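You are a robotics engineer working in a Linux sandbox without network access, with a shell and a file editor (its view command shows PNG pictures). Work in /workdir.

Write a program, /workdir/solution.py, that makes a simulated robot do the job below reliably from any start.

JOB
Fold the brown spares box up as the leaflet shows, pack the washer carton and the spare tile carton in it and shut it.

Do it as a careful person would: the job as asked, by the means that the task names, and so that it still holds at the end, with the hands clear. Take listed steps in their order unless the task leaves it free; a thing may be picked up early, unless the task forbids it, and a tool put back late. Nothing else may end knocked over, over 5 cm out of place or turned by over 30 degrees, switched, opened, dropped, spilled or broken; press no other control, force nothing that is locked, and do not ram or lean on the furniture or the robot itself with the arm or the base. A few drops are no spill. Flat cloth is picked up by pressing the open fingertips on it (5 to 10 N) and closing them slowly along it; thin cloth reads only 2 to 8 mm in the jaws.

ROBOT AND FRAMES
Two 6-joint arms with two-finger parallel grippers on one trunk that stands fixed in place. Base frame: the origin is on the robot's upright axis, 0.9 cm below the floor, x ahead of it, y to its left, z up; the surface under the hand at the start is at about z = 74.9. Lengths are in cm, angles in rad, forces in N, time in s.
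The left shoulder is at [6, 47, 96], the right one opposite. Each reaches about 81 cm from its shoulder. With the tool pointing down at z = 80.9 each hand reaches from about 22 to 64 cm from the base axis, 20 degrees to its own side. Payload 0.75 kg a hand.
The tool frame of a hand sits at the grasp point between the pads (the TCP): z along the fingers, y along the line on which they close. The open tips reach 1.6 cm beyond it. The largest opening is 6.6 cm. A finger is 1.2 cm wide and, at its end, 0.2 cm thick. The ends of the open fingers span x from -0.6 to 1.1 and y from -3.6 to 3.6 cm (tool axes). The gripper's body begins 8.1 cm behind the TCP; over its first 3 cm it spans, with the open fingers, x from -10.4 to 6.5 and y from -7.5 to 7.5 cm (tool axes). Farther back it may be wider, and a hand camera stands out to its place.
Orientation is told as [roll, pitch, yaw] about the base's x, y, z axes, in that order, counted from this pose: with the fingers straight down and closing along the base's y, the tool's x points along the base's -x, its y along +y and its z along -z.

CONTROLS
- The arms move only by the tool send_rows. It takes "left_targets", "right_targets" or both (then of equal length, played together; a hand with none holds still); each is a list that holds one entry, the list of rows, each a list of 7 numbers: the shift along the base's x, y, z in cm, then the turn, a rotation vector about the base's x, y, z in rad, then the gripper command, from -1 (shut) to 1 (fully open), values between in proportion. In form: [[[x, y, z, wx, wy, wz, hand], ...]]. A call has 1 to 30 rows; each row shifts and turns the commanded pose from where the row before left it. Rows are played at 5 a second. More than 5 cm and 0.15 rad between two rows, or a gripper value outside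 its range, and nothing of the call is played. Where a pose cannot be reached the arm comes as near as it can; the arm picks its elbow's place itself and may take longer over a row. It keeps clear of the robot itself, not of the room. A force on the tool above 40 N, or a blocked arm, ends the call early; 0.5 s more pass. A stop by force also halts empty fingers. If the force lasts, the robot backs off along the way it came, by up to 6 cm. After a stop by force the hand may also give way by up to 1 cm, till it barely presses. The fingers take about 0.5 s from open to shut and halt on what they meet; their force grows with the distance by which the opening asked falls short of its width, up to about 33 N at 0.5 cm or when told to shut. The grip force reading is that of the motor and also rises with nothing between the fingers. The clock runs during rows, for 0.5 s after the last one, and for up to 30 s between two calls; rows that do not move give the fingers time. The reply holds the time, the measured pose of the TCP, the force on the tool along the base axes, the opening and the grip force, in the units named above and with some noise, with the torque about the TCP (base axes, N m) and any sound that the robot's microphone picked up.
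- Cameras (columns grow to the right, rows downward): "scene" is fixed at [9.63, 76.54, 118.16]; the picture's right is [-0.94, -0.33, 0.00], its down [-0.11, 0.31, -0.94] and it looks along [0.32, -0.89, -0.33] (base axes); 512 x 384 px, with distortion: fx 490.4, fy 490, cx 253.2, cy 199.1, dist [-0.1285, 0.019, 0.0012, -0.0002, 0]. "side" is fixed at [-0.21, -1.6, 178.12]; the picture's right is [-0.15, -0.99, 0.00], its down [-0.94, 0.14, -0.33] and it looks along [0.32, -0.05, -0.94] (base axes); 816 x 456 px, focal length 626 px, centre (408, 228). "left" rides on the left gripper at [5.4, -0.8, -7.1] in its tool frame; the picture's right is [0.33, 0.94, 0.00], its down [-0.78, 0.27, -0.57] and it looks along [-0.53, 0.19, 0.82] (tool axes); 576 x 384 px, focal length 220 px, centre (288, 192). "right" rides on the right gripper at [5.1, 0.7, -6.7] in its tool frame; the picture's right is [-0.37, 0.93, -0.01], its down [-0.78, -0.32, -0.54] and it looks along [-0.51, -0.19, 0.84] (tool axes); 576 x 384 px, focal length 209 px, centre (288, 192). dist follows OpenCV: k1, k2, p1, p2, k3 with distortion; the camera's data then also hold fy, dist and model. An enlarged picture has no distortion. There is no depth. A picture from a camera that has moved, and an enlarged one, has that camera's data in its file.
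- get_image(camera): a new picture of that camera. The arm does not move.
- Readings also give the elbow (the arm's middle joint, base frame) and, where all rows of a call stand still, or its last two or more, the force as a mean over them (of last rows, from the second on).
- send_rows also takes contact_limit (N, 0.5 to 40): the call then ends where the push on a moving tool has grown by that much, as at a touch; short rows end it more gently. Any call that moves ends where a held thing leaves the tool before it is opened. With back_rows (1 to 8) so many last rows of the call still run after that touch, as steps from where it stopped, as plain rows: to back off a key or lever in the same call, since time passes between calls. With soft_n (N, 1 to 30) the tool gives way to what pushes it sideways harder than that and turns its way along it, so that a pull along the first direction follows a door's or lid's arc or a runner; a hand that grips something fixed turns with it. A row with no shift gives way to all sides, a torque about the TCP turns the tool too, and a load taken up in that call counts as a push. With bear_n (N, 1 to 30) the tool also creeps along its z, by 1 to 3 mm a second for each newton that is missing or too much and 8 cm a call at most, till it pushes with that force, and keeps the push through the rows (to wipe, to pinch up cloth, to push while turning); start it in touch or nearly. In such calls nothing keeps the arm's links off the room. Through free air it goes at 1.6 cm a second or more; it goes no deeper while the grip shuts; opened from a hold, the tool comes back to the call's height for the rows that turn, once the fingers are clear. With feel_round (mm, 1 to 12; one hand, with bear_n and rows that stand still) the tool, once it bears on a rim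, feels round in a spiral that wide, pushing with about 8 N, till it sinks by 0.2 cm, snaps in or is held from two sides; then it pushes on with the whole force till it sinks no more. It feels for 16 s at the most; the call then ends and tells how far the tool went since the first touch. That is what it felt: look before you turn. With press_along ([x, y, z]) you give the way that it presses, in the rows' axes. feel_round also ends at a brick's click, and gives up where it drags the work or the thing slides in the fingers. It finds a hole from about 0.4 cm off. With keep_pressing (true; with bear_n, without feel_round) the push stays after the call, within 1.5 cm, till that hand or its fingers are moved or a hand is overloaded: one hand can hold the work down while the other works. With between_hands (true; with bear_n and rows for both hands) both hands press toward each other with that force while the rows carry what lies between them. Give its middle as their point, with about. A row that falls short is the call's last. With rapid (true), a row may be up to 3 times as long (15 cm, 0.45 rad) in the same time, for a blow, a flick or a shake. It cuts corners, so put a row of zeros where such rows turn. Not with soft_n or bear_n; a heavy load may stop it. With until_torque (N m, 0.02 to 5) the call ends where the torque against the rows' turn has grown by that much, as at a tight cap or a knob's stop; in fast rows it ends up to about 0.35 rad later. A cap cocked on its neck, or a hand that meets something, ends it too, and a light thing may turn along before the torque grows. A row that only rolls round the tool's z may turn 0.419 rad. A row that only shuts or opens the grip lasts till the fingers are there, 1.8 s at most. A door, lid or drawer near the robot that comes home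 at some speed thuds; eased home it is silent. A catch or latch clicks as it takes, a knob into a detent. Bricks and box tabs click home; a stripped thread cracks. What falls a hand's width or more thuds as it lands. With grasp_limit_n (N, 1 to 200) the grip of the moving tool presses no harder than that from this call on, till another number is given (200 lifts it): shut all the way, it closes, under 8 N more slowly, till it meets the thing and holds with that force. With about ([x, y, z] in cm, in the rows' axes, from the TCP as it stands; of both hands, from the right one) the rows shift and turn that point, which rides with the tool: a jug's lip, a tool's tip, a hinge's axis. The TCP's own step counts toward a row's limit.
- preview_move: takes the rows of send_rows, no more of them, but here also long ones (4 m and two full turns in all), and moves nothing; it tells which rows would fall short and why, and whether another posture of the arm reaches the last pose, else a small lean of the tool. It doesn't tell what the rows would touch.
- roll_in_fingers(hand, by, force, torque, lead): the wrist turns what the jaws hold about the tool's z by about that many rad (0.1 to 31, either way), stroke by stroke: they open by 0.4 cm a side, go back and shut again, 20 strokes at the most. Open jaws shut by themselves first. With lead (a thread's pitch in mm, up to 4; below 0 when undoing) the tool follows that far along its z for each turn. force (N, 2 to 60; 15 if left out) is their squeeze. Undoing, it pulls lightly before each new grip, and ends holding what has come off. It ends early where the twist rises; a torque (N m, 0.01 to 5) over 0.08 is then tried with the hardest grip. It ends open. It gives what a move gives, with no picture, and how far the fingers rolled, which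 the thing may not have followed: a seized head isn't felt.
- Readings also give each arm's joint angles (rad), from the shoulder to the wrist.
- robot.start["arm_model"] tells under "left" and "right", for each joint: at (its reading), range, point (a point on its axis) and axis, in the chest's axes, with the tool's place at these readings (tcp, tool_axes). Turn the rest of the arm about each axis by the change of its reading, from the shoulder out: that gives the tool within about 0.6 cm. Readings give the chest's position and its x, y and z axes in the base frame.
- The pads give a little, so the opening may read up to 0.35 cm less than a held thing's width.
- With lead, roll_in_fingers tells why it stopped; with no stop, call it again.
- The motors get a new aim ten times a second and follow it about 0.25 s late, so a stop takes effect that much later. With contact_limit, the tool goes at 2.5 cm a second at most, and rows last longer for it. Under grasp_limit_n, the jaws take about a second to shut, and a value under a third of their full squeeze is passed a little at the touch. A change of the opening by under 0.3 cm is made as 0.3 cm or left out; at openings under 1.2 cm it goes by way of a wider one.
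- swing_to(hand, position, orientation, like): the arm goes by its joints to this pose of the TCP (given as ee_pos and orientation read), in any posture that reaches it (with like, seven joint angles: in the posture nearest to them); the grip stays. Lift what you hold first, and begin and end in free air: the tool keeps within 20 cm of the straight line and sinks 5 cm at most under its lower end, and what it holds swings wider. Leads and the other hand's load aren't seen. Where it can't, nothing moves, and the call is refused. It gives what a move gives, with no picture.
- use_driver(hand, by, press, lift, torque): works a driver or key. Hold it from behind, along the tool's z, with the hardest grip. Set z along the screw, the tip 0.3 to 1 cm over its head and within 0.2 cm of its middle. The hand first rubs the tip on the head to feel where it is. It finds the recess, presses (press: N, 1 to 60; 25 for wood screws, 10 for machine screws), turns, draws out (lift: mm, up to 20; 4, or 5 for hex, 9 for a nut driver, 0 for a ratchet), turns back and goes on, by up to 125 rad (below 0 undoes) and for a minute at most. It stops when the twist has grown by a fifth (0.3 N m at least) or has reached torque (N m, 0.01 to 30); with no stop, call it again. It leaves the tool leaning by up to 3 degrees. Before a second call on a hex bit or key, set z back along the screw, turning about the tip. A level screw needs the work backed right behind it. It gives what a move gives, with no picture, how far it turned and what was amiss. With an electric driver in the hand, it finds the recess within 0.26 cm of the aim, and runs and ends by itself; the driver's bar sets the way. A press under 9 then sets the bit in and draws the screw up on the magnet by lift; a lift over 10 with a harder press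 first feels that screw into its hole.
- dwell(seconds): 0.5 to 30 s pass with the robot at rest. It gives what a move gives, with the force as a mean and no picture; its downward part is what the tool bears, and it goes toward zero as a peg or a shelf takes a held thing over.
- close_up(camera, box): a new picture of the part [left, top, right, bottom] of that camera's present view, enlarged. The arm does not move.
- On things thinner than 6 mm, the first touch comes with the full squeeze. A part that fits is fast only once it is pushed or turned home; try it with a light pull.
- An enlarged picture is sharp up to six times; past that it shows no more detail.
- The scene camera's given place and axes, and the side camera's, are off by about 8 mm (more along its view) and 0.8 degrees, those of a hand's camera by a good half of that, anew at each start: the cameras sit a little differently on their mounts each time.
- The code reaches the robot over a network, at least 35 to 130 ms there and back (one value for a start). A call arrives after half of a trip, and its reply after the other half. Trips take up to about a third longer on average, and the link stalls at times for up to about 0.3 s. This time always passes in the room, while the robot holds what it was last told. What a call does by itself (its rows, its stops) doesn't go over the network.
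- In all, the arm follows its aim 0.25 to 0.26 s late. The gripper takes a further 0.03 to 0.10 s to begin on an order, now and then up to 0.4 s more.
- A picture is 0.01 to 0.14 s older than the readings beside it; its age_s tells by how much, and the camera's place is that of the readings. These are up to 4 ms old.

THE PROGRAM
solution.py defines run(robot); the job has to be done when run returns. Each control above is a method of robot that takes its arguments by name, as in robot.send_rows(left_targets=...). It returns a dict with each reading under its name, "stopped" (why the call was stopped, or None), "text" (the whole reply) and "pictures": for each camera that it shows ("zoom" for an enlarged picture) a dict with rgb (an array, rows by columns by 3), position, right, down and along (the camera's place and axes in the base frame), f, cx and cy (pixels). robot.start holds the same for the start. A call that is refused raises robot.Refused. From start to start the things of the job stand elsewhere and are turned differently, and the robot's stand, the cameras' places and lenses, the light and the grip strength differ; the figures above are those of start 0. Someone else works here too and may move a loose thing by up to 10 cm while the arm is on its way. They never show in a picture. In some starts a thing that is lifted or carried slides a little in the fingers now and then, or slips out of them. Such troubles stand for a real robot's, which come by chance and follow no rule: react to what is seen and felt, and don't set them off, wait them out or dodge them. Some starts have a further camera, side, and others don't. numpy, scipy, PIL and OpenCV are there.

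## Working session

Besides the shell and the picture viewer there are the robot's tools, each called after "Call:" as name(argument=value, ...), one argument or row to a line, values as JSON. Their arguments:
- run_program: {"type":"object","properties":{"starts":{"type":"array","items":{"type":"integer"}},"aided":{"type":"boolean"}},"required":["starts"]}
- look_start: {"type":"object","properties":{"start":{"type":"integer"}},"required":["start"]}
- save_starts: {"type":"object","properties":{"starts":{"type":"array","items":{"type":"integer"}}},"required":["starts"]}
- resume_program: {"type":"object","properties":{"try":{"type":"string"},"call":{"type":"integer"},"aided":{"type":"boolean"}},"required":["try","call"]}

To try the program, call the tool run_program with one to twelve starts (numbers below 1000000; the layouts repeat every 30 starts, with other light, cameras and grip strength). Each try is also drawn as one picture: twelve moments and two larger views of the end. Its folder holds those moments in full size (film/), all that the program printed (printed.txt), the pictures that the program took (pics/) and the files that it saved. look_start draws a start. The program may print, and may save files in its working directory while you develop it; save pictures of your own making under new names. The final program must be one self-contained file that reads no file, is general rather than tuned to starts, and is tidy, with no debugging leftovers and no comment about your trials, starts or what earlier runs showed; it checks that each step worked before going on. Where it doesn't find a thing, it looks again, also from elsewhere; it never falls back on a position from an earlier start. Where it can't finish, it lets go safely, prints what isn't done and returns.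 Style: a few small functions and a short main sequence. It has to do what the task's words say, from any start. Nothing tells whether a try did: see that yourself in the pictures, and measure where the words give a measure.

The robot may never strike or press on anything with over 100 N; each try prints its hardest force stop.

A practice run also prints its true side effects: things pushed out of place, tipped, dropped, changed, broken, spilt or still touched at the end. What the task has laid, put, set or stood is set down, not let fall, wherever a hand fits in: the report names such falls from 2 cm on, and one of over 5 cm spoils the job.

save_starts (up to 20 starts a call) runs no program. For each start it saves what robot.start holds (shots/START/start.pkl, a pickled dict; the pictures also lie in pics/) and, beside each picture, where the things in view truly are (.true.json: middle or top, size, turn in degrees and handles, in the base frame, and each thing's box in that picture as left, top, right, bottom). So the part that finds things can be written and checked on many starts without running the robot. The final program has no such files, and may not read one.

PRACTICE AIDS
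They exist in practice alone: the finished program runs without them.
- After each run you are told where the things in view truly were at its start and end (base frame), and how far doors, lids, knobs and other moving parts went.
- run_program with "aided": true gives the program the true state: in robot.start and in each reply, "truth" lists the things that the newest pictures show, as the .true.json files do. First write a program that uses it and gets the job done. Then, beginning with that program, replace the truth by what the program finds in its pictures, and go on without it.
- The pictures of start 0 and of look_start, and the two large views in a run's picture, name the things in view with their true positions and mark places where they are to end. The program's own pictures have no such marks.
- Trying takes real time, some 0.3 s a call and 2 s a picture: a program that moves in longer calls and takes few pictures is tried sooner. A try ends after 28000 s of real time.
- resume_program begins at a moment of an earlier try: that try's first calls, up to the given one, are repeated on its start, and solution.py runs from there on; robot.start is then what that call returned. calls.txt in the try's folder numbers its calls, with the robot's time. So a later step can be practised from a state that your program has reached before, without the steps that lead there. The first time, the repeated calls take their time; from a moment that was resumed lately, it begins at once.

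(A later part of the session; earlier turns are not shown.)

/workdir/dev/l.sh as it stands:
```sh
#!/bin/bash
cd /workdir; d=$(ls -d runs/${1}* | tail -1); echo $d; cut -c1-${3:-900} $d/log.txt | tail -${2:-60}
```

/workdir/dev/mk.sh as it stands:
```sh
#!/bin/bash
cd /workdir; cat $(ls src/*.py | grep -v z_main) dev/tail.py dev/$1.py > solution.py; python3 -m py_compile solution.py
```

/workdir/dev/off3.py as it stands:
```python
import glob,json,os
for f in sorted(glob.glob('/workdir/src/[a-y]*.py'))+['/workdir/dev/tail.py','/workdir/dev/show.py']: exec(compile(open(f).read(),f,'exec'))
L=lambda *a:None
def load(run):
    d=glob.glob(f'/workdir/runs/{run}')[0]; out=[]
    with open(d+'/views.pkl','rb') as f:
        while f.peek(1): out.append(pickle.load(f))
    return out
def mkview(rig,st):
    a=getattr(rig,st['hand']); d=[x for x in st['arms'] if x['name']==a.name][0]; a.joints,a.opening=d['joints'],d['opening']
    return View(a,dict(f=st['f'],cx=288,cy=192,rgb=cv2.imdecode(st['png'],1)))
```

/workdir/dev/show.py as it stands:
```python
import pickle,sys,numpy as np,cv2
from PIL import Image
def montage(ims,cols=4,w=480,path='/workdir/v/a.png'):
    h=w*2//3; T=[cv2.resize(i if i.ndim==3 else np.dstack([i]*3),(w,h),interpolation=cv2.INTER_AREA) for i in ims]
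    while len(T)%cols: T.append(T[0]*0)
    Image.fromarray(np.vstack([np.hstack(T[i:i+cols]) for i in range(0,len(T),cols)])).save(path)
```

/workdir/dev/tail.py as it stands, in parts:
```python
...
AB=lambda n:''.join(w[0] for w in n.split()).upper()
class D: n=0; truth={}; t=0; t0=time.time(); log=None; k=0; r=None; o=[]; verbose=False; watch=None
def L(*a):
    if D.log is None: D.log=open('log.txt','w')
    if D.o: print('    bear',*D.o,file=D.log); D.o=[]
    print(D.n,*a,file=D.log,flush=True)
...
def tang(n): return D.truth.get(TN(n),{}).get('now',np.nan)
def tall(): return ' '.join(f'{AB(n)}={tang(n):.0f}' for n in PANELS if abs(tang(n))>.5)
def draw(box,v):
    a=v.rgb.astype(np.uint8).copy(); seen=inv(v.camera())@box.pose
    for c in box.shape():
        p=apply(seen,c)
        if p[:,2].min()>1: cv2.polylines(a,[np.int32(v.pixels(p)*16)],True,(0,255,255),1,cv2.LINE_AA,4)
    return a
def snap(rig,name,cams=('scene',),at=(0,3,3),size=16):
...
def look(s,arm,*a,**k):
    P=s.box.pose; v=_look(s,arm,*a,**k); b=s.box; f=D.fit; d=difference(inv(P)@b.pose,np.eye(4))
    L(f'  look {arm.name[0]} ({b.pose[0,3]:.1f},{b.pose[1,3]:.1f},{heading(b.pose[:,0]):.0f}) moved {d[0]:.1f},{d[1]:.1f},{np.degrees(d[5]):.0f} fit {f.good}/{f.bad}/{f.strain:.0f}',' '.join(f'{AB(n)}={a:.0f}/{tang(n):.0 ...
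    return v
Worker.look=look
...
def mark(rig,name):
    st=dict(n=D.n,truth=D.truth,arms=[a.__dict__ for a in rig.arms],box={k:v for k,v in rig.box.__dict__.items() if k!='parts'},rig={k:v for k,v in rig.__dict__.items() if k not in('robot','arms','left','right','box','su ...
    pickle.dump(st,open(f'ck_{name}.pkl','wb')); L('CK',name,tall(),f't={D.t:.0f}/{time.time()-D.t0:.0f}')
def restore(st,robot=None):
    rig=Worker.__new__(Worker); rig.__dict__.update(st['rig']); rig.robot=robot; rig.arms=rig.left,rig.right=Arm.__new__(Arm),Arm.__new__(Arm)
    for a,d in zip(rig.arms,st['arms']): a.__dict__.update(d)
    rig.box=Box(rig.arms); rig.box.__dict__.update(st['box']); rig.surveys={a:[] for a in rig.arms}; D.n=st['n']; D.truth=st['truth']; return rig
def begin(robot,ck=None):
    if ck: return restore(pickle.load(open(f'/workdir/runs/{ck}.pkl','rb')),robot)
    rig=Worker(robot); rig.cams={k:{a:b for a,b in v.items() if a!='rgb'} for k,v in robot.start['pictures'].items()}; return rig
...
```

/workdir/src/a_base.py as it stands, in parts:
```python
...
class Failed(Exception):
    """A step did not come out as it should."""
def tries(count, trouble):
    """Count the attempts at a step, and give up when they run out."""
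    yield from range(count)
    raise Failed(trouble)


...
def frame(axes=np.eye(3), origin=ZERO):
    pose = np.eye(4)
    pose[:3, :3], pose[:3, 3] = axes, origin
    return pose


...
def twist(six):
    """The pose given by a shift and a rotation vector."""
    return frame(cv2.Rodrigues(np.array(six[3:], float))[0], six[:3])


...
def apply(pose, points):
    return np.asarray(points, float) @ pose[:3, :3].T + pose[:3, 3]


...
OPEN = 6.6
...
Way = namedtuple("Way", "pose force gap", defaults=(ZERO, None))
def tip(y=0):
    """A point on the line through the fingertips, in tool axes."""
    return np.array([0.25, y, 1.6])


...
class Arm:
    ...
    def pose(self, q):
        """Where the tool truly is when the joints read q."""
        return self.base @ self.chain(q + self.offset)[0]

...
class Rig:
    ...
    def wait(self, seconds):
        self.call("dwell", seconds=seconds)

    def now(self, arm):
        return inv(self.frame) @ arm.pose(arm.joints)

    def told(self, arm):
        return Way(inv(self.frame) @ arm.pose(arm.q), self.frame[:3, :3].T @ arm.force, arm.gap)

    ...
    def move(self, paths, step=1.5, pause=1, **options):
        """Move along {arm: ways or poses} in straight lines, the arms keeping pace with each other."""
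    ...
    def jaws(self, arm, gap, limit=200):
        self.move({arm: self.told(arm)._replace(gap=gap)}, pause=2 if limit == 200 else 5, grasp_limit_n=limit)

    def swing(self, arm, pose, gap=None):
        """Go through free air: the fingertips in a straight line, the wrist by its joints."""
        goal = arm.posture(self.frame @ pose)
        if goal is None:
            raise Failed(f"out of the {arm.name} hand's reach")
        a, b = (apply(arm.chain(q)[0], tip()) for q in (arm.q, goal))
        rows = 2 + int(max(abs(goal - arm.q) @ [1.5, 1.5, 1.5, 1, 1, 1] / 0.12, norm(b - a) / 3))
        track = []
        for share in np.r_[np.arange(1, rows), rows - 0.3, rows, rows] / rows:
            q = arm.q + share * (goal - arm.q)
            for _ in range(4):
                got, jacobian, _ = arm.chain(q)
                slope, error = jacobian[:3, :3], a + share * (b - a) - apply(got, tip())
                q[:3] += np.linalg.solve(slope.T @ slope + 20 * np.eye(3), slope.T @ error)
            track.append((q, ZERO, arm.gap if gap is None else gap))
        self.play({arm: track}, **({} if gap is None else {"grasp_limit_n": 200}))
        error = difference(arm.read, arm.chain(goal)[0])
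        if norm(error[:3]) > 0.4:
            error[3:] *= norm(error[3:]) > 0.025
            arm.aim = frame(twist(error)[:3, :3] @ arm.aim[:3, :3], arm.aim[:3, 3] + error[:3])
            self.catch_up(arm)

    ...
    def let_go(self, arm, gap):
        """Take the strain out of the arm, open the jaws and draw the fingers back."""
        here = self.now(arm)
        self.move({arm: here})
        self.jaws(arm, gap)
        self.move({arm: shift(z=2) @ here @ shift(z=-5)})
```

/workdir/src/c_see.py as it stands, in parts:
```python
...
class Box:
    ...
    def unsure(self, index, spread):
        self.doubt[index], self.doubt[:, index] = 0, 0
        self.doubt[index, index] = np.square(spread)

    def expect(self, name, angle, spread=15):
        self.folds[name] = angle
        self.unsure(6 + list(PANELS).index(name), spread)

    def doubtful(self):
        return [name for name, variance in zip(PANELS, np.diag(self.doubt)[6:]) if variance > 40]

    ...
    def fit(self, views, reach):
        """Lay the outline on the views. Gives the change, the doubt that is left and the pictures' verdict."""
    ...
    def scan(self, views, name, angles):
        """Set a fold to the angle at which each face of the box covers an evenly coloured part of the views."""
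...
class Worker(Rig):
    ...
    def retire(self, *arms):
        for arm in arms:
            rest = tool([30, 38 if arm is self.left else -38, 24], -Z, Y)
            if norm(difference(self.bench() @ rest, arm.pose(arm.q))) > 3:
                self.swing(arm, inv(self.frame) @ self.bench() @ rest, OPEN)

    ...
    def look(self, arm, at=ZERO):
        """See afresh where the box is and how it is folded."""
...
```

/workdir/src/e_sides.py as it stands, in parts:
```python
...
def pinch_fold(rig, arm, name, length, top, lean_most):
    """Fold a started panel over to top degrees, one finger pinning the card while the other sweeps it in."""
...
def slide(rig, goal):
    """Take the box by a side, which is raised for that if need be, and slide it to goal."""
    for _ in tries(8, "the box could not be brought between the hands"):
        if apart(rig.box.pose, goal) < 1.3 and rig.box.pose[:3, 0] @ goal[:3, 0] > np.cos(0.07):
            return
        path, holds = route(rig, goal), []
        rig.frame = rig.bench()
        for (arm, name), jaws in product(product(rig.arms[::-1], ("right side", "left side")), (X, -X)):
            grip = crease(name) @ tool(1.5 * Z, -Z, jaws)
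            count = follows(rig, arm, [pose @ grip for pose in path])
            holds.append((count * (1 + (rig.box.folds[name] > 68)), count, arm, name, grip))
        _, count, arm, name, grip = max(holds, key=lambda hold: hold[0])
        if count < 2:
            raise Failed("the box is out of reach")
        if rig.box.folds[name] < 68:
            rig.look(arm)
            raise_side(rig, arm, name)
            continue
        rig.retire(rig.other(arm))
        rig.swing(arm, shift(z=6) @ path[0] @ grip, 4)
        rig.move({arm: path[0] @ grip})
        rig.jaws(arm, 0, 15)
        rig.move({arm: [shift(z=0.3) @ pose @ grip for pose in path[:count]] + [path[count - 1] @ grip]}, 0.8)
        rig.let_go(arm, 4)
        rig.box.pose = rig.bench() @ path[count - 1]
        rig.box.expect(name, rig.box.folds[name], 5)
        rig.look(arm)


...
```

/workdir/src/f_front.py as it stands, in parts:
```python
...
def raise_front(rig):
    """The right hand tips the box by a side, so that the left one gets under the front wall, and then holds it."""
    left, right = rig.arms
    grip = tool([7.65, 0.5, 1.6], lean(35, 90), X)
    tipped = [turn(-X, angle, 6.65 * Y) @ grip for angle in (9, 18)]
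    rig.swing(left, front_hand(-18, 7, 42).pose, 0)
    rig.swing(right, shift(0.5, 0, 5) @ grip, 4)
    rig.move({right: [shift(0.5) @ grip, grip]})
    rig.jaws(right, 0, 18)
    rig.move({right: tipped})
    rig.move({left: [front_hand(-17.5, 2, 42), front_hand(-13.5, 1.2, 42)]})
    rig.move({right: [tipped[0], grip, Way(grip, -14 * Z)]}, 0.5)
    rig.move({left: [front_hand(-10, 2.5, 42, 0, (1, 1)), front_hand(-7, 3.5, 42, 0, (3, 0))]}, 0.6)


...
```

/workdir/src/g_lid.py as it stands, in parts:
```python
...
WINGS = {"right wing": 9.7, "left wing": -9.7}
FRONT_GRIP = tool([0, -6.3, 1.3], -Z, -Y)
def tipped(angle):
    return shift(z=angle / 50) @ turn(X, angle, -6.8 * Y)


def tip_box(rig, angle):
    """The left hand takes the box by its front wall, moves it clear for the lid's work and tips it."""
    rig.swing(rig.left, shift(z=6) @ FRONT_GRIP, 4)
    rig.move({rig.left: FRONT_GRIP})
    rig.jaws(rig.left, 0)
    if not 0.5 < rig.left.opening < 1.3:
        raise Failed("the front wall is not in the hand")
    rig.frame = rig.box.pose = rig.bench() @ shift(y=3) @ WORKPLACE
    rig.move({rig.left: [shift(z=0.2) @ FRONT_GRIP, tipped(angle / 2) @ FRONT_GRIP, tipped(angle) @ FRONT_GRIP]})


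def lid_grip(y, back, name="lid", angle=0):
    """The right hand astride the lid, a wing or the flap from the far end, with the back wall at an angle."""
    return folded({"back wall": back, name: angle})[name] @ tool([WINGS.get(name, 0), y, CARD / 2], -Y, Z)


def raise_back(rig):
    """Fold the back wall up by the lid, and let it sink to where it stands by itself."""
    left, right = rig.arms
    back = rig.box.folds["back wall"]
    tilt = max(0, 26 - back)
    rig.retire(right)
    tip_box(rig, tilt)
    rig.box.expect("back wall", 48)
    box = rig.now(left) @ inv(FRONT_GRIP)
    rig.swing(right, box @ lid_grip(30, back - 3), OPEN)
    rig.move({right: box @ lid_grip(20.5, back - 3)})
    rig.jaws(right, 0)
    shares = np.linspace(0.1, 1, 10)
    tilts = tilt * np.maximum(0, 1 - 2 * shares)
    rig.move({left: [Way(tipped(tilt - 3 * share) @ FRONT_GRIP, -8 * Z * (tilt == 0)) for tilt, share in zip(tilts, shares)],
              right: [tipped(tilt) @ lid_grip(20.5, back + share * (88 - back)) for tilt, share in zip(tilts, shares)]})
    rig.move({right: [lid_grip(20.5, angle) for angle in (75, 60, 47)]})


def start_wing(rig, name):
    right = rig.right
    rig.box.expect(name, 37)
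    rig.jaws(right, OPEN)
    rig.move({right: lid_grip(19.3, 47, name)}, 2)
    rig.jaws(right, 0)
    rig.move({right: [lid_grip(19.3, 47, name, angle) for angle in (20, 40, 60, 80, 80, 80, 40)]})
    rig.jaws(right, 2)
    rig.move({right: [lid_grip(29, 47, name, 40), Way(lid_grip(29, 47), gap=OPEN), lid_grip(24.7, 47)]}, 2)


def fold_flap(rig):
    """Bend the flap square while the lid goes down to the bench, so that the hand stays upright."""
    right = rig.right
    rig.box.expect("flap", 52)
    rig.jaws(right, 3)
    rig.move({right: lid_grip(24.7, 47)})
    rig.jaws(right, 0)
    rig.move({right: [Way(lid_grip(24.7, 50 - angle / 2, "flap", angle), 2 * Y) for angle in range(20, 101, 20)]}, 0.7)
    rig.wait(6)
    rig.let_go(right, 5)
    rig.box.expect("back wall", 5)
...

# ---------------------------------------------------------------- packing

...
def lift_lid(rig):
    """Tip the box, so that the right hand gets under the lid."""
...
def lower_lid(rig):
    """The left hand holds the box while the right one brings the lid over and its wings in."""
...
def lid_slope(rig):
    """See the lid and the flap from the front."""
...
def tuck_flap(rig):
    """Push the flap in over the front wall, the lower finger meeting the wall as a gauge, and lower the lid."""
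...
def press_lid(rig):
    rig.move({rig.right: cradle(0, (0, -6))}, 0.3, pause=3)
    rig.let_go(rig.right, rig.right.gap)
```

```bash
cd /workdir && head -24 runs/067_start26/log.txt | cut -c1-700; python3 - <<'E'
s=open('dev/tail.py').read()
s=s.replace("for n,a in b.folds.items() if abs(a)>.5 or abs(tang(n))>.5))\n    return v","for n,a in b.folds.items() if abs(a-D.shown.get(n,(0,0))[0])>2.5 or abs(tang(n)-D.shown.get(n,(0,0))[1])>2.5 if not D.shown.update({n:(a,tang(n))})))\n    return v").replace("o=[]; verbose","o=[]; shown={}; verbose")
open('dev/tail.py','w').write(s)
E
```

```text
607 raise_back t=0/1175
611   jaws l 0 200 -> 0.82 32.8 [0.34 2.09 6.3 ] [-0.1  -0.12  0.09]
616   jaws r 0 200 -> 0.2 33.7 [2.7 2.2 1.1] [ 0.09  0.16 -0.02]
618 start_wing right wing t=1579/1217
621   jaws r 0 200 -> 0.17 33.0 [-2.8 -3.   0.1] [ 0.07  0.5  -0.13]
624 start_wing left wing t=1595/1245
627   jaws r 0 200 -> 0.0 23.3 [2.6 0.4 1.9] [ 0.24  0.12 -0.12]
630 fold_flap t=1611/1268
633   jaws r 0 200 -> 0.0 25.1 [4.  1.9 0.7] [ 0.1   0.03 -0.22]
651   look r (35.8,3.8,179) moved -0.3,0.2,-1 fit 248/25/3 FW=90/nan WT=82/82 IW=97/97 BW=5/10 L=0/-2 F=33/1 RS=90/90 LS=90/89 RFE=90/nan LFE=90/90 RBE=86/85 LBE=85/84 RW=36/37 LW=29/0
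651 raise_back t=1663/1318
657   jaws l 0 200 -> 0.82 33.5 [ 1.22 -1.78  1.6 ] [ 0.04 -0.21 -0.41]
662   jaws r 0 200 -> 0.17 32.9 [1.5 1.3 2.9] [ 0.04 -0.1   0.13]
664 fold_flap t=1710/1363
667   jaws r 0 200 -> 0.17 32.8 [-3.7 -2.4 -0.1] [ 0.09 -0.03 -0.02]
683   look r (35.4,4.0,180) moved 0.1,0.0,-0 fit 275/41/9 FW=90/nan WT=82/84 IW=97/95 BW=6/7 L=0/-1 F=46/57 RS=90/90 LS=90/89 RFE=90/nan LFE=90/90 RBE=86/85 LBE=85/84 RW=37/37 LW=29/0
683 pinch_fold right right wing 3.6 160 36 t=1761/1416
    bear 9/13/0.3/6.6/0/37 14/18/0.3/6.6/0/37 17/16/0.3/6.6/0/37 20/17/0.2/6.0/0/37 23/20/0.2/5.6/4/43 25/20/0.2/5.1/3/56 26/20/0.2/4.6/1/69 28/22/0.2/4.0/0/80 28/24/0.3/3.6/0/89 28/22/0.2/3.1/0/100 28/26/0.2/2.8/0/109 27/23/0.2/2.7/0/111 27/24/0.3/2.7/0/114 27/24/0.3/2.6/0/116 27/22/0.2/2.3/0/125 27/24/0.2/2.2/0/125 26/23/0.2/2.2/0/125 26/16/0.4/2.5/0/119 30/24/0.4/2.5/0/119 29/19/0.4/2.2/0/126 31/22/0.4/2.2/0/127 32/21/0.4/1.8/0/137 33/23/0.5/1.8/0/138 33/20/0.4/1.5/0/151 30/19/0.4/1.5/0/151 30/27/0.4/1.8/0/139 27/24/0.4/2.1/0/129 25/23/0.4/2.3/0/122 23/14/0.4/5.4/0/90
723   look r (35.3,3.9,180) moved 0.0,0.1,0 fit 305/25/8 FW=91/89 WT=82/84 IW=97/95 BW=6/7 F=50/57 RS=90/90 LS=90/89 RFE=90/nan LFE=90/nan RBE=85/85 LBE=85/84 RW=89/90 LW=29/0
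723 pinch_fold right left wing 3.6 160 36 t=1829/1479
    bear 11/14/0.0/6.6/0/0 16/16/-0.0/6.6/0/0 19/18/-0.0/6.6/0/0 22/13/-0.2/6.0/0/0 26/16/-0.2/5.4/0/0 30/18/-0.1/5.0/0/0 33/18/-0.1/4.5/0/0 34/20/-0.2/3.8/0/0 34/17/-0.2/3.3/0/0 34/17/-0.2/2.9/0/0 34/16/-0.3/2.4/0/0 34/17/-0.2/2.4/0/0 34/19/-0.2/2.4/0/0 34/18/-0.2/2.4/0/0 34/24/-0.2/2.3/0/0 34/22/-0.2/2.3/0/0 34/21/-0.2/2.3/0/0 34/21/-0.1/2.4/0/0 34/19/-0.2/1.9/0/0 34/19/-0.1/1.9/0/0 34/18/-0.1/1.9/0/0 34/17/-0.2/1.5/0/0 34/18/-0.2/1.5/0/0 34/20/-0.1/1.6/0/0 30/15/-0.1/1.6/0/0 30/14/-0.2/1.6/0/0 30/15/-0.2/1.9/0/0 30/17/-0.3/2.1/0/0 30/18/-0.4/5.1/0/0
765   look r (35.2,3.7,179) moved 0.1,0.2,-1 fit 319/3/4 FW=91/89 WT=82/84 IW=97/95 BW=7/7 F=52/57 RS=90/90 LS=90/89 RFE=90/nan LFE=90/nan RBE=85/85 LBE=85/83 RW=90/90 LW=2/0
765 raise_back t=1894/1536
772   jaws l 0 200 -> 0.82 33.4 [ 1.31 -1.19  2.1 ] [ 0.02 -0.14 -0.24]
```

```bash
cd /workdir && cat > dev/u9.py <<'E'
exec(open('/workdir/dev/off3.py').read())
S=load('067_start26'); T=[]
for n in (651,):
    ss=[s for s in S if s['n']<=n][-3:]; rig=restore(ss[-1]); V=[mkview(rig,s) for s in ss]; b=rig.box
    b.unsure([0,1,5],[1.5,1.5,.1])
    for name in b.doubtful():
        b.pose=b.pose@twist(b.fit(V,24).change[:6]*[1,1,0,0,0,1]); b.scan(V,name,range(0,118,3)); print(name,b.folds[name],tang(name),b.pose[:2,3])
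    T+=[draw(b,v) for v in V]
montage(T,3,576)
E
python3 dev/u9.py
```

```text
back wall 3 10.2 [35.81  3.85]
flap 36 0.8 [35.82  3.84]
right wing 36 36.9 [35.82  3.8 ]
left wing 30 0.1 [35.82  3.8 ]
```

View /workdir/v/a.png

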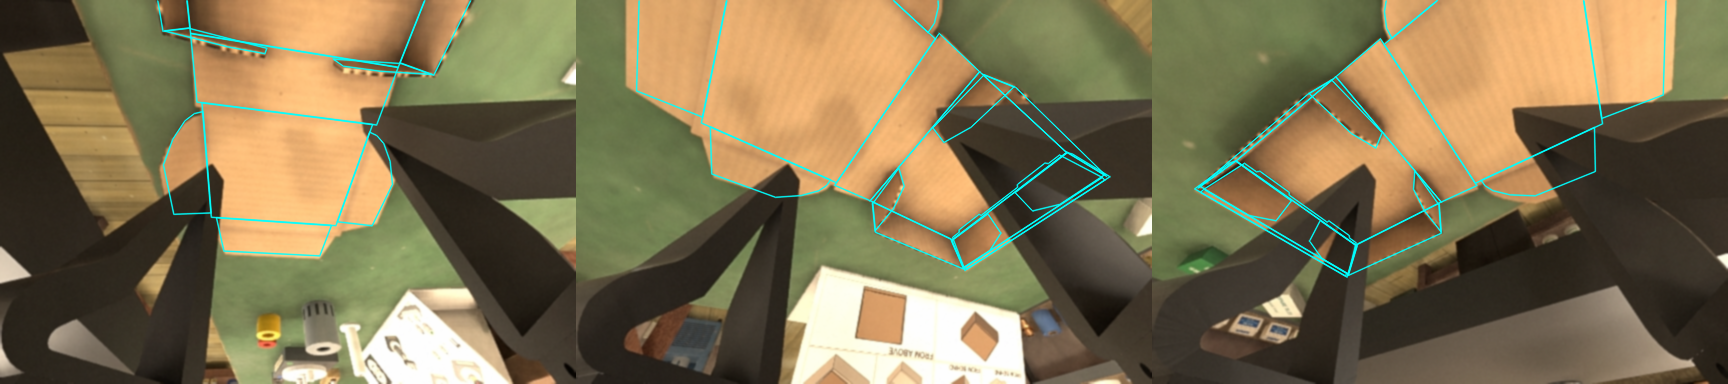

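```bash
cd /workdir && python3 - <<'E'
s=open('src/a_base.py').read()
s=s.replace('''    def swing(self''','''    def grasp(self, arm, name, limit=200):
        self.jaws(arm, 0, limit)
        if not 0.08 < arm.opening < 1.3:
            raise Failed(f"the {name} is not in the hand")

    def swing(self''')
open('src/a_base.py','w').write(s)
s=open('src/e_sides.py').read()
s=s.replace("rig.jaws(arm, 0, 15)","rig.grasp(arm, name, 15)")
open('src/e_sides.py','w').write(s)
s=open('src/f_front.py').read()
s=s.replace("rig.jaws(right, 0, 18)",'rig.grasp(right, "right side", 18)')
open('src/f_front.py','w').write(s)
s=open('src/g_lid.py').read()
s=s.replace('''    rig.jaws(rig.left, 0)
    if not 0.5 < rig.left.opening < 1.3:
        raise Failed("the front wall is not in the hand")
''','''    rig.grasp(rig.left, "front wall")
''')
a=s.index('def raise_back'); b=s.index('# ---------------------------------------------------------------- packing')
s=s[:a]+'''def raise_back(rig):
    """Fold the back wall up by the lid, and let it sink to where it stands by itself."""
    left, right = rig.arms
    back = rig.box.folds["back wall"]
    tilt = max(0, 26 - back)
    rig.retire(right)
    tip_box(rig, tilt)
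    box = rig.now(left) @ inv(FRONT_GRIP)
    rig.swing(right, box @ lid_grip(30, back - 3), OPEN)
    rig.move({right: box @ lid_grip(20.5, back - 3)})
    rig.grasp(right, "lid")
    rig.box.expect("back wall", 40)
    shares = np.linspace(0.1, 1, 10)
    tilts = tilt * np.maximum(0, 1 - 2 * shares)
    rig.move({left: [Way(tipped(tilt - 3 * share) @ FRONT_GRIP, -8 * Z * (tilt == 0)) for tilt, share in zip(tilts, shares)],
              right: [tipped(tilt) @ lid_grip(20.5, back + share * (88 - back)) for tilt, share in zip(tilts, shares)]})
    rig.move({right: [lid_grip(20.5, angle) for angle in (72, 56, 42)]})


def start_wing(rig, name):
    right = rig.right
    rig.jaws(right, OPEN)
    rig.move({right: lid_grip(19.3, 42, name)}, 2)
    rig.grasp(right, name)
    rig.move({right: [lid_grip(19.3, 42, name, angle) for angle in (20, 40, 60, 80, 80, 80, 40)]})
    rig.box.expect(name, 37, 2)
    rig.jaws(right, 5.5)
    rig.move({right: [lid_grip(19.3, 42, name, 10), lid_grip(20, 42)]}, 2)


def fold_flap(rig):
    """Bend the flap square while the lid goes down to the bench, so that the hand stays upright."""
    right = rig.right
    rig.jaws(right, 1.5)
    rig.move({right: lid_grip(24.7, 42)})
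    rig.grasp(right, "flap")
    rig.move({right: [Way(lid_grip(24.7, 50 - angle / 2, "flap", angle), 2 * Y) for angle in range(20, 101, 20)]}, 0.7)
    rig.wait(6)
    rig.box.expect("flap", 56, 3)
    rig.box.expect("back wall", 7, 4)
    rig.let_go(right, 5)


def fold_lid(rig):
    if rig.box.folds["flap"] < 20:
        raise_back(rig)
        for name in WINGS:
            if rig.box.folds[name] < 20:
                start_wing(rig, name)
        fold_flap(rig)
        rig.let_go(rig.left, 3)
        rig.look(rig.right, 11 * Y)
    for name in WINGS:
        for attempt in tries(5, f"the {name} does not stay in"):
            if rig.box.folds[name] > 90 - attempt / 2:
                break
            pinch_fold(rig, rig.right, name, 3.65, 164 + 3 * attempt, 36)
            rig.box.expect("back wall", 5, 4)
            rig.look(rig.right, 11 * Y)


'''+s[b:]
open('src/g_lid.py','w').write(s)
E
dev/mk.sh g3
```

```text
(no output)
```

Call:
resume_program(
  try="065_start26",
  call=607,
  aided=true,
)

```text
start 26: the program ran to its end; ended at 1933 s after 176 calls; force stops 0; side effects: none; picture: runs/068_start26/film.png
truly, at the start (base frame, cm): brown spares box middle [37.5, -24.6, 73.8], turned -77.0 degrees; washer carton middle [39.3, -1.4, 74.6], turned -31.0 degrees; brown spares box inside top [37.7, -24.6, 73.9], turned -77.0 degrees; spare tile carton middle [48.2, 0.8, 74.6], turned 145.0 degrees; brown spares box right front ear middle [30.7, -36.3, 73.8], turned to -0.0 degrees (shut 90.0, open 0.0); brown spares box front wall middle [28.8, -26.6, 73.8], turned to -0.0 degrees (shut 90.0, open 0.0); brown spares box wall top middle [26.3, -27.2, 73.8], turned to -0.0 degrees (shut 90.0, open 0.0); brown spares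 box inner wall middle [23.8, -27.7, 73.8], turned to -0.0 degrees (shut 90.0, open 0.0); brown spares box right side middle [39.7, -34.3, 73.8], turned to -0.0 degrees (shut 90.0, open 0.0); valve housing middle [45.5, -42.5, 77.0], turned -41.0 degrees; yellow float middle [36.7, -47.7, 75.2], turned -35.0 degrees; brown spares box left front ear middle [26.4, -17.0, 73.8], turned to -0.0 degrees (shut 90.0, open 0.0); brown spares box right back ear middle [48.3, -32.3, 73.8], turned to 0.0 degrees (shut 90.0, open 0.0); brown spares box left side middle [35.3, -15.0, 73.8], turned to -0.0 degrees (shut 90.0, open 0.0); brown spares box back wall middle [46.2, -22.7, 73.8], turned to -0.0 degrees (shut 90.0, open 0.0); brown spares box left back ear middle [44.0, -13.0, 73.8], turned to 0.0 degrees (shut 90.0, open 0.0)
truly, at the end (base frame, cm): brown spares box middle [33.9, 4.0, 73.8], turned 179.0 degrees; washer carton middle [37.1, 3.2, 74.9], turned -92.0 degrees; brown spares box inside top [33.9, 3.8, 73.9], turned 179.0 degrees; spare tile carton middle [31.0, 3.3, 74.9], turned 89.0 degrees; brown spares box wall top middle [34.0, 10.3, 78.3], turned to 83.3 degrees (shut 90.0, open 0.0); brown spares box inner wall middle [34.0, 9.9, 76.1], turned to 95.7 degrees (shut 90.0, open 0.0); brown spares box front wall middle [34.0, 10.7, 76.0], turned to 89.4 degrees (shut 90.0, open 0.0); brown spares box left side middle [41.6, 3.9, 76.0], turned to 89.0 degrees (shut 90.0, open 0.0); brown spares box left back ear middle [39.0, -2.7, 76.1], turned to 83.3 degrees (shut 90.0, open 0.0); brown spares box right side middle [26.2, 4.1, 76.0], turned to 88.7 degrees (shut 90.0, open 0.0); brown spares box right back ear middle [28.7, -2.5, 76.1], turned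 to 84.6 degrees (shut 90.0, open 0.0); brown spares box back wall middle [33.8, -4.9, 74.3], turned to 12.9 degrees (shut 90.0, open 0.0); yellow float middle [36.7, -47.7, 75.2], turned -35.0 degrees; valve housing middle [45.5, -42.5, 77.0], turned -41.0 degrees; brown spares box lid flap middle [33.7, -20.0, 78.2], turned to 57.9 degrees (shut 90.0, open 0.0); brown spares box left lid wing middle [40.9, -13.3, 77.4], turned to 92.6 degrees (shut 90.0, open 0.0)
truly, parts that move: brown spares box right front ear turns from 90 (shut) to 0 (open) degrees: -0 at the start, -0 to -0 on the way, -0 at the end; brown spares box front wall turns from 90 (shut) to 0 (open) degrees: -0 at the start, -0 to 90.5 on the way, 89.4 at the end; brown spares box wall top turns from 90 (shut) to 0 (open) degrees: -0 at the start, -0 to 84.4 on the way, 83.3 at the end; brown spares box inner wall turns from 90 (shut) to 0 (open) degrees: -0 at the start, -0 to 98.8 on the way, 95.7 at the end; brown spares box right side turns from 90 (shut) to 0 (open) degrees: -0 at the start, -0 to 89.6 on the way, 88.7 at the end; brown spares box left front ear turns from 90 (shut) to 0 (open) degrees: -0 at the start, -0 to 89.6 on the way, 89.6 at the end; brown spares box right back ear turns from 90 (shut) to 0 (open) degrees: 0 at the start, 0 to 88.9 on the way, 84.6 at the end; brown spares box left side turns from 90 (shut) to 0 (open) degrees: -0 at the start, -0 to 89 on the way, 89 at the end
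```

```bash
cd /workdir && dev/l.sh 0 40 600
```

```text
runs/068_start26
607 raise_back t=0/0
611   jaws l 0 200 -> 0.82 33.1 [1.4  0.07 2.5 ] [-0.12 -0.1   0.26]
617   jaws r 0 200 -> 0.17 32.8 [2.1 1.4 1.7] [-0.35 -0.09 -0.06]
619 start_wing right wing t=1580/42
622   jaws r 0 200 -> 0.17 32.9 [-3.9 -1.9  0.8] [-0.31  0.24  0.17]
625 start_wing left wing t=1596/67
628   jaws r 0 200 -> 0.2 32.5 [4.9 1.9 2.8] [-0.21  0.11 -0.12]
631 fold_flap t=1611/96
634   jaws r 0 200 -> 0.2 32.8 [-3.5 -3.9  0.3] [ 0.08  0.02 -0.04]
651   look r (35.1,3.4,178) moved 0.4,0.6,-2 fit 299/11/1 FW=90/nan WT=82/83 IW=97/96 BW=8/12 L=0/-6 F=58/58 RS=90/90 LS=90/89 RFE=90/nan LFE=90/90 RBE=85/85 LBE=85/84 RW=38/37 LW=38/37
651 pinch_fold right right wing 3.6 164 36 t=1663/152
    bear 10/11/-0.1/6.6/0/37 16/14/-0.1/6.6/0/37 21/18/-0.1/6.6/0/37 23/19/-0.2/6.0/0/37 26/20/-0.2/5.5/3/51 27/21/-0.2/4.9/1/65 28/23/-0.1/4.5/0/76 28/23/-0.1/4.0/0/85 28/23/-0.1/3.6/0/94 28/23/-0.1/3.1/2/107 28/22/-0.1/2.9/2/114 29/22/-0.1/2.8/0/117 29/23/-0.2/2.5/1/126 29/23/-0.1/2.5/0/126 29/23/-0.1/2.5/0/127 29/23/-0.1/2.5/0/127 29/24/-0.1/2.4/0/127 28/15/-0.0/2.5/0/126 32/25/0.0/2.5/0/126 31/21/-0.0/2.2/0/135 32/19/0.0/2.1/0/136 34/19/0.0/1.8/0/146 34/20/0.1/1.8/0/148 34/22/0.1/1.8/0/149 34/20/0.0/1.5/0/159 30/16/0.0/1.5/0/159 30/25/0.0/1.7/0/150 28/24/0.0/2.0/0/141 26/23/-0.0/2.3/0/132 
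693   look r (35.1,3.5,179) moved 0.0,-0.0,0 fit 328/1/2 RW=95/95
693 pinch_fold right left wing 3.6 164 36 t=1729/217
    bear 10/11/-0.0/6.6/0/37 16/15/-0.0/6.6/0/37 20/19/-0.0/6.6/0/37 22/14/-0.2/6.0/0/40 27/16/-0.2/5.4/0/54 30/20/-0.2/4.8/0/67 32/21/-0.1/4.3/0/79 32/21/-0.2/3.7/0/91 33/22/-0.2/3.0/0/107 34/22/-0.1/3.0/0/110 34/23/-0.2/2.7/0/120 34/21/-0.2/2.6/0/122 34/19/-0.2/2.6/0/123 34/22/-0.1/2.6/0/123 34/27/-0.1/2.5/0/126 32/24/-0.1/2.5/0/126 32/23/-0.1/2.5/0/126 32/19/-0.0/2.5/0/125 34/20/0.0/2.5/0/125 34/21/-0.1/2.1/0/137 34/20/-0.0/2.1/0/138 34/19/0.0/2.1/0/138 34/18/-0.1/1.7/0/151 34/17/-0.1/1.7/0/153 34/22/-0.0/1.7/0/155 30/14/-0.0/1.7/0/155 30/14/-0.2/1.7/0/151 30/17/-0.2/2.0/0/141 30/18/-0.2/2.
735   look r (35.0,3.4,179) moved 0.1,0.0,0 fit 315/2/8 LW=90/93
735 CK lid FW=89 WT=83 IW=96 BW=13 L=-5 F=58 RS=90 LS=89 RBE=85 LBE=83 RW=94 LW=93 t=1795/278
746 pick t=1832/299
751   jaws l 0 6 -> 4.39 5.3 [0.6 0.  1.4] [-0.4   0.26 -0.09]
752 stow left -1 t=1850/311
764 pick t=1882/334
769   jaws l 0 6 -> 4.79 6.5 [0.2 0.1 3.5] [-0.3   0.34 -0.19]
770 stow left 1 t=1902/347
783 CK packed FW=89 WT=83 IW=96 BW=13 F=58 RS=89 LS=89 RBE=85 LBE=83 LW=93 t=1933/371
783 END FW=89 WT=83 IW=96 BW=13 F=58 RS=89 LS=89 RBE=85 LBE=83 LW=93 t=1933/371
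```

```bash
cd /workdir && cat > dev/g4.py <<'E'
def go(robot):
    rig=begin(robot,'068_start26/ck_packed')
    rig.look(rig.left); lift_lid(rig); L(tall()); lower_lid(rig); mark(rig,'low')
    tuck_flap(rig); L(tall()); lid_slope(rig); mark(rig,'tucked'); press_lid(rig)
    for n,a in (('back wall',87.5),('lid',92.5),('flap',86)): rig.box.expect(n,a,2)
    rig.look(rig.left); mark(rig,'shut')
E
dev/mk.sh g4
```

```text
(no output)
```

Call:
resume_program(
  try="068_start26",
  call=783,
  aided=true,
)

```text
start 26: the program ran to its end; ended at 2196 s after 99 calls; force stops 0; side effects: none; picture: runs/069_start26/film.png
truly, at the start (base frame, cm): brown spares box middle [37.5, -24.6, 73.8], turned -77.0 degrees; washer carton middle [39.3, -1.4, 74.6], turned -31.0 degrees; brown spares box inside top [37.7, -24.6, 73.9], turned -77.0 degrees; spare tile carton middle [48.2, 0.8, 74.6], turned 145.0 degrees; brown spares box right front ear middle [30.7, -36.3, 73.8], turned to -0.0 degrees (shut 90.0, open 0.0); brown spares box front wall middle [28.8, -26.6, 73.8], turned to -0.0 degrees (shut 90.0, open 0.0); brown spares box wall top middle [26.3, -27.2, 73.8], turned to -0.0 degrees (shut 90.0, open 0.0); brown spares box inner wall middle [23.8, -27.7, 73.8], turned to -0.0 degrees (shut 90.0, open 0.0); brown spares box right side middle [39.7, -34.3, 73.8], turned to -0.0 degrees (shut 90.0, open 0.0); valve housing middle [45.5, -42.5, 77.0], turned -41.0 degrees; yellow float middle [36.7, -47.7, 75.2], turned -35.0 degrees; brown spares box left front ear middle [26.4, -17.0, 73.8], turned to -0.0 degrees (shut 90.0, open 0.0); brown spares box right back ear middle [48.3, -32.3, 73.8], turned to 0.0 degrees (shut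 90.0, open 0.0); brown spares box left side middle [35.3, -15.0, 73.8], turned to -0.0 degrees (shut 90.0, open 0.0); brown spares box back wall middle [46.2, -22.7, 73.8], turned to -0.0 degrees (shut 90.0, open 0.0); brown spares box left back ear middle [44.0, -13.0, 73.8], turned to 0.0 degrees (shut 90.0, open 0.0)
truly, at the end (base frame, cm): brown spares box middle [34.3, 14.7, 73.8], turned -179.0 degrees; washer carton middle [37.5, 13.2, 74.9], turned -90.0 degrees; brown spares box inside top [34.3, 14.5, 73.9], turned -179.0 degrees; spare tile carton middle [31.4, 13.1, 74.9], turned 91.0 degrees; brown spares box lid flap middle [34.7, -3.4, 87.6], turned to 47.4 degrees (shut 90.0, open 0.0); brown spares box lid middle [34.6, 0.4, 81.1], turned to 12.8 degrees (shut 90.0, open 0.0); brown spares box left lid wing middle [41.7, 1.6, 82.4], turned to 92.5 degrees (shut 90.0, open 0.0); brown spares box right lid wing middle [27.5, 1.3, 82.4], turned to 94.5 degrees (shut 90.0, open 0.0); brown spares box wall top middle [34.1, 21.0, 78.3], turned to 86.0 degrees (shut 90.0, open 0.0); valve housing middle [45.5, -42.5, 77.0], turned -41.0 degrees; brown spares box front wall middle [34.1, 21.4, 76.0], turned to 89.3 degrees (shut 90.0, open 0.0); brown spares box inner wall middle [34.1, 20.6, 76.1], turned to 93.1 degrees (shut 90.0, open 0.0); brown spares box left front ear middle [39.0, 21.1, 76.1], turned to 89.6 degrees (shut 90.0, open 0.0); brown spares box back wall middle [34.5, 6.2, 75.1], turned to 36.6 degrees (shut 90.0, open 0.0); yellow float middle [36.7, -47.7, 75.2], turned -35.0 degrees; brown spares box left back ear middle [39.6, 8.2, 76.1], turned to 84.0 degrees (shut 90.0, open 0.0)
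truly, parts that move: brown spares box right front ear turns from 90 (shut) to 0 (open) degrees: -0 at the start, -0 to 89.9 on the way, 89.9 at the end; brown spares box front wall turns from 90 (shut) to 0 (open) degrees: -0 at the start, -0 to 90.5 on the way, 89.3 at the end; brown spares box wall top turns from 90 (shut) to 0 (open) degrees: -0 at the start, -0 to 86 on the way, 86 at the end; brown spares box inner wall turns from 90 (shut) to 0 (open) degrees: -0 at the start, -0 to 98.8 on the way, 93.1 at the end; brown spares box right side turns from 90 (shut) to 0 (open) degrees: -0 at the start, -0 to 89.6 on the way, 88.9 at the end; brown spares box left front ear turns from 90 (shut) to 0 (open) degrees: -0 at the start, -0 to 89.8 on the way, 89.6 at the end; brown spares box right back ear turns from 90 (shut) to 0 (open) degrees: 0 at the start, 0 to 90 on the way, 84.9 at the end; brown spares box left side turns from 90 (shut) to 0 (open) degrees: -0 at the start, -0 to 89 on the way, 88.9 at the end
FAILED
```

```bash
cd /workdir && dev/l.sh 0 40 600; cat > dev/u9.py <<'E'
exec(open('/workdir/dev/off3.py').read())
S=load('069_start26'); T=[]
for st in S[3:]:
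    rig=restore(st); v=mkview(rig,st); b=rig.box; print(st['n'],tall())
    for n in ('back wall','lid','flap'):
        if tang(n)==tang(n): b.folds[n]=tang(n)
    T.append(draw(b,v))
montage(T[:6],3,576)
E
python3 dev/u9.py
```

```text
runs/069_start26
790   look l (34.6,3.5,179) moved 0.5,-0.1,-0 fit 330/14/1 FW=91/89 WT=82/83 IW=97/96 BW=9/13 L=0/-5 F=57/nan RS=90/89 LS=90/89 RFE=90/nan LFE=90/90 RBE=85/85 LBE=85/83 RW=96/94 LW=91/93
790 lift_lid t=1955/346
794   jaws l 0 200 -> 0.82 33.3 [1.3  0.13 4.6 ] [ 0.07 -0.   -0.12]
802 FW=89 WT=83 IW=96 BW=42 L=-1 F=62 LS=89 LFE=90 RBE=85 LBE=85 RW=94 LW=92
802 lower_lid t=1986/380
809 CK low FW=89 WT=84 IW=95 BW=91 L=36 F=58 LS=89 LFE=90 RBE=90 LBE=90 RW=94 LW=92 t=2012/411
809 tuck_flap t=2012/411
834 FW=89 WT=84 IW=95 BW=68 L=21 F=47 RS=89 LS=89 RBE=88 LBE=88 RW=94 LW=92
836 CK tucked FW=89 WT=86 IW=93 BW=61 L=20 F=47 RS=89 LS=89 RBE=87 LBE=87 RW=94 LW=92 t=2050/464
836 press_lid t=2050/464
850   unsound left 3 44 244 0
861   unsound right 3 39 38 1
861   unsound right 3 41 40 1
872   unsound left 3 76 244 0
872   unsound left 3 107 232 0
882   unsound right 3 40 40 1
882   unsound right 3 37 37 1
882 find_box:705 < look:730 < look:1332 < go:1382 < run:1374 Failed('the box is not to be seen')
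882 END FW=89 WT=86 IW=93 BW=37 L=13 F=47 LFE=90 LBE=84 RW=94 LW=92 t=2196/552
812 FW=89 WT=84 IW=95 BW=90 L=24 F=58 RS=89 LS=89 RBE=90 LBE=90 RW=94 LW=92
815 FW=89 WT=84 IW=95 BW=90 L=25 F=58 RS=89 LS=89 RBE=90 LBE=90 RW=94 LW=92
818 FW=89 WT=84 IW=95 BW=68 L=19 F=58 RS=89 LS=89 RBE=88 LBE=88 RW=94 LW=92
821 FW=89 WT=84 IW=95 BW=69 L=21 F=58 RS=89 LS=89 RBE=88 LBE=88 RW=94 LW=92
836 FW=89 WT=86 IW=93 BW=61 L=20 F=47 RS=89 LS=89 RBE=87 LBE=87 RW=94 LW=92
846 FW=89 WT=86 IW=93 BW=38 L=13 F=47 RS=89 LS=89 RBE=85 LBE=84 RW=94 LW=92
848 FW=89 WT=86 IW=93 BW=37 L=13 F=47 RS=89 LS=89 RBE=85 LBE=84 RW=94 LW=92
850 FW=89 WT=86 IW=93 BW=37 L=13 F=47 RS=89 LS=89 RBE=85 LBE=84 RW=94 LW=92
857 FW=89 WT=86 IW=93 BW=37 L=13 F=47 RS=89 RBE=85 LBE=84 RW=94 LW=92
859 FW=89 WT=86 IW=93 BW=37 L=13 F=47 RS=89 RBE=85 RW=94 LW=92
861 FW=89 WT=86 IW=93 BW=37 L=13 F=47 LFE=90 LBE=84 RW=94 LW=92
867 WT=86 IW=93 BW=37 L=13 F=47 RS=89 LS=89 LFE=90 RBE=85 LBE=84 RW=94 LW=92
870 FW=89 WT=86 IW=93 BW=37 L=13 F=47 RS=89 LS=89 RBE=85 LBE=84 RW=94 LW=92
872 FW=89 WT=86 IW=93 BW=37 L=13 F=47 RS=89 LS=89 RBE=85 LBE=84 RW=94 LW=92
878 FW=89 WT=86 IW=93 BW=37 L=13 F=47 RS=89 RBE=85 LBE=84 RW=94 LW=92
880 FW=89 WT=86 IW=93 BW=37 L=13 F=47 RS=89 RBE=85 RW=94 LW=92
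882 FW=89 WT=86 IW=93 BW=37 L=13 F=47 LFE=90 LBE=84 RW=94 LW=92
```

View /workdir/v/a.png

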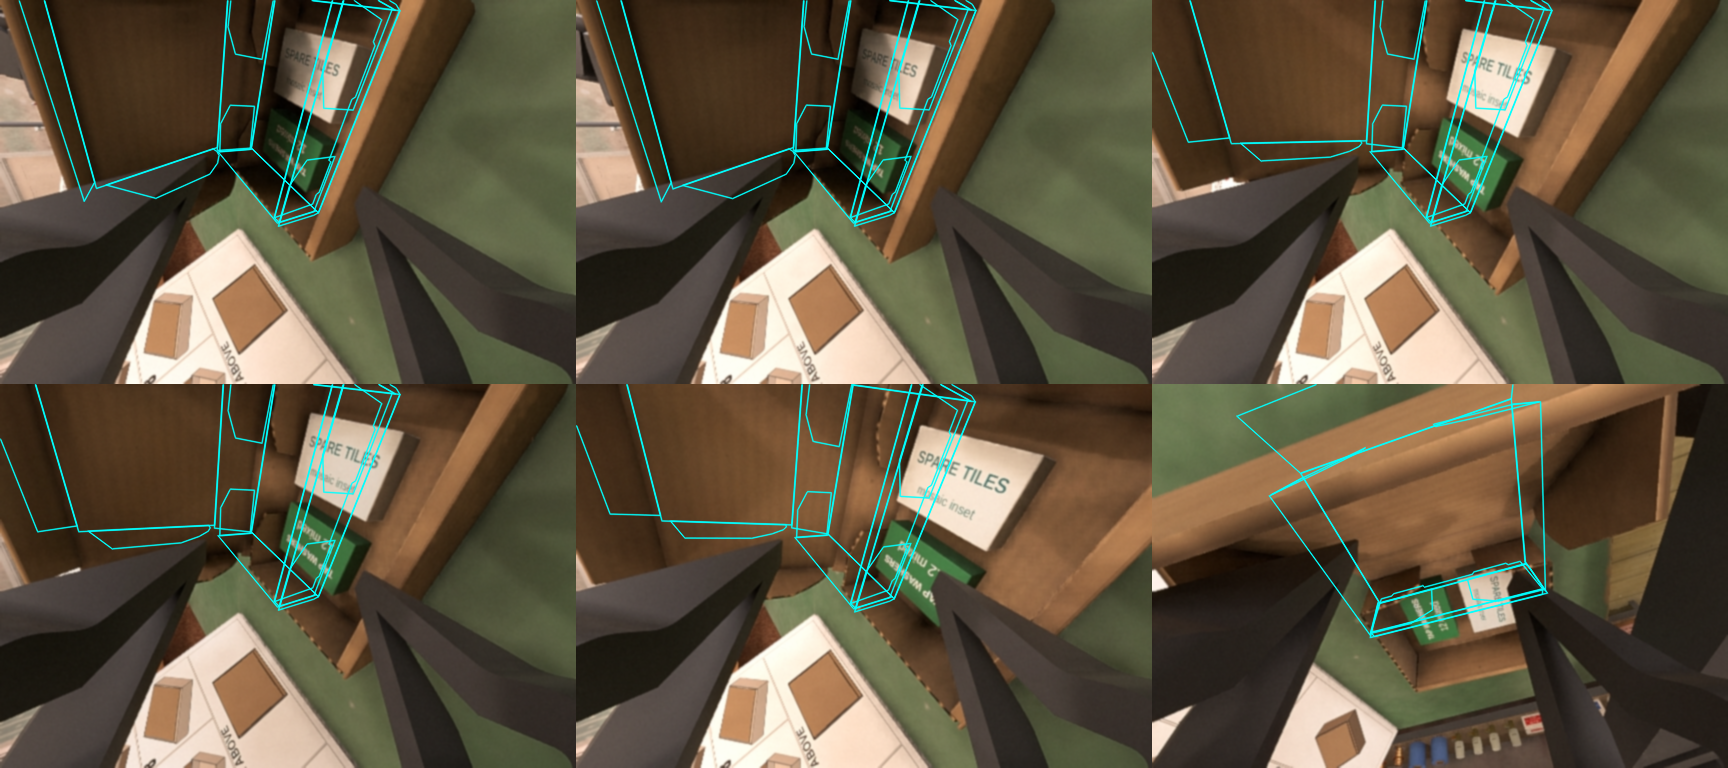

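```bash
cd /workdir && cat >> dev/tail.py <<'E'
def stepwise(rig):
    mv=rig.move
    def move(paths,step=1.5,pause=1,**k):
        paths={a:p if isinstance(p,list) else [p] for a,p in paths.items()}; n=max(map(len,paths.values()))
        for i in range(n):
            mv({a:p[min(i,len(p)-1)] for a,p in paths.items()},step,pause*(i==n-1),**k); t=D.truth.get('brown spares box',{})
            L('   ',np.array(t.get('centre',[0,0])[:2]),t.get('yaw'),*[f'{AB(x)}={tang(x):.0f}' for x in ('back wall','lid','flap','left wing','right wing')],*[f'{a.name[0]}{apply(rig.now(a),tip()).round(1)}{(apply(rig.now(a),tip())-apply(rig.told(a).pose,tip())).round(1)}{(rig.frame[:3,:3].T@a.felt).round()}' for a in paths])
    rig.move=move
E
cat > dev/g5.py <<'E'
def go(robot):
    rig=begin(robot,'068_start26/ck_packed')
    rig.look(rig.left); lift_lid(rig); mark(rig,'lifted'); stepwise(rig); lower_lid(rig); mark(rig,'low'); snap(rig,'low')
E
dev/mk.sh g5
```

```text
(no output)
```

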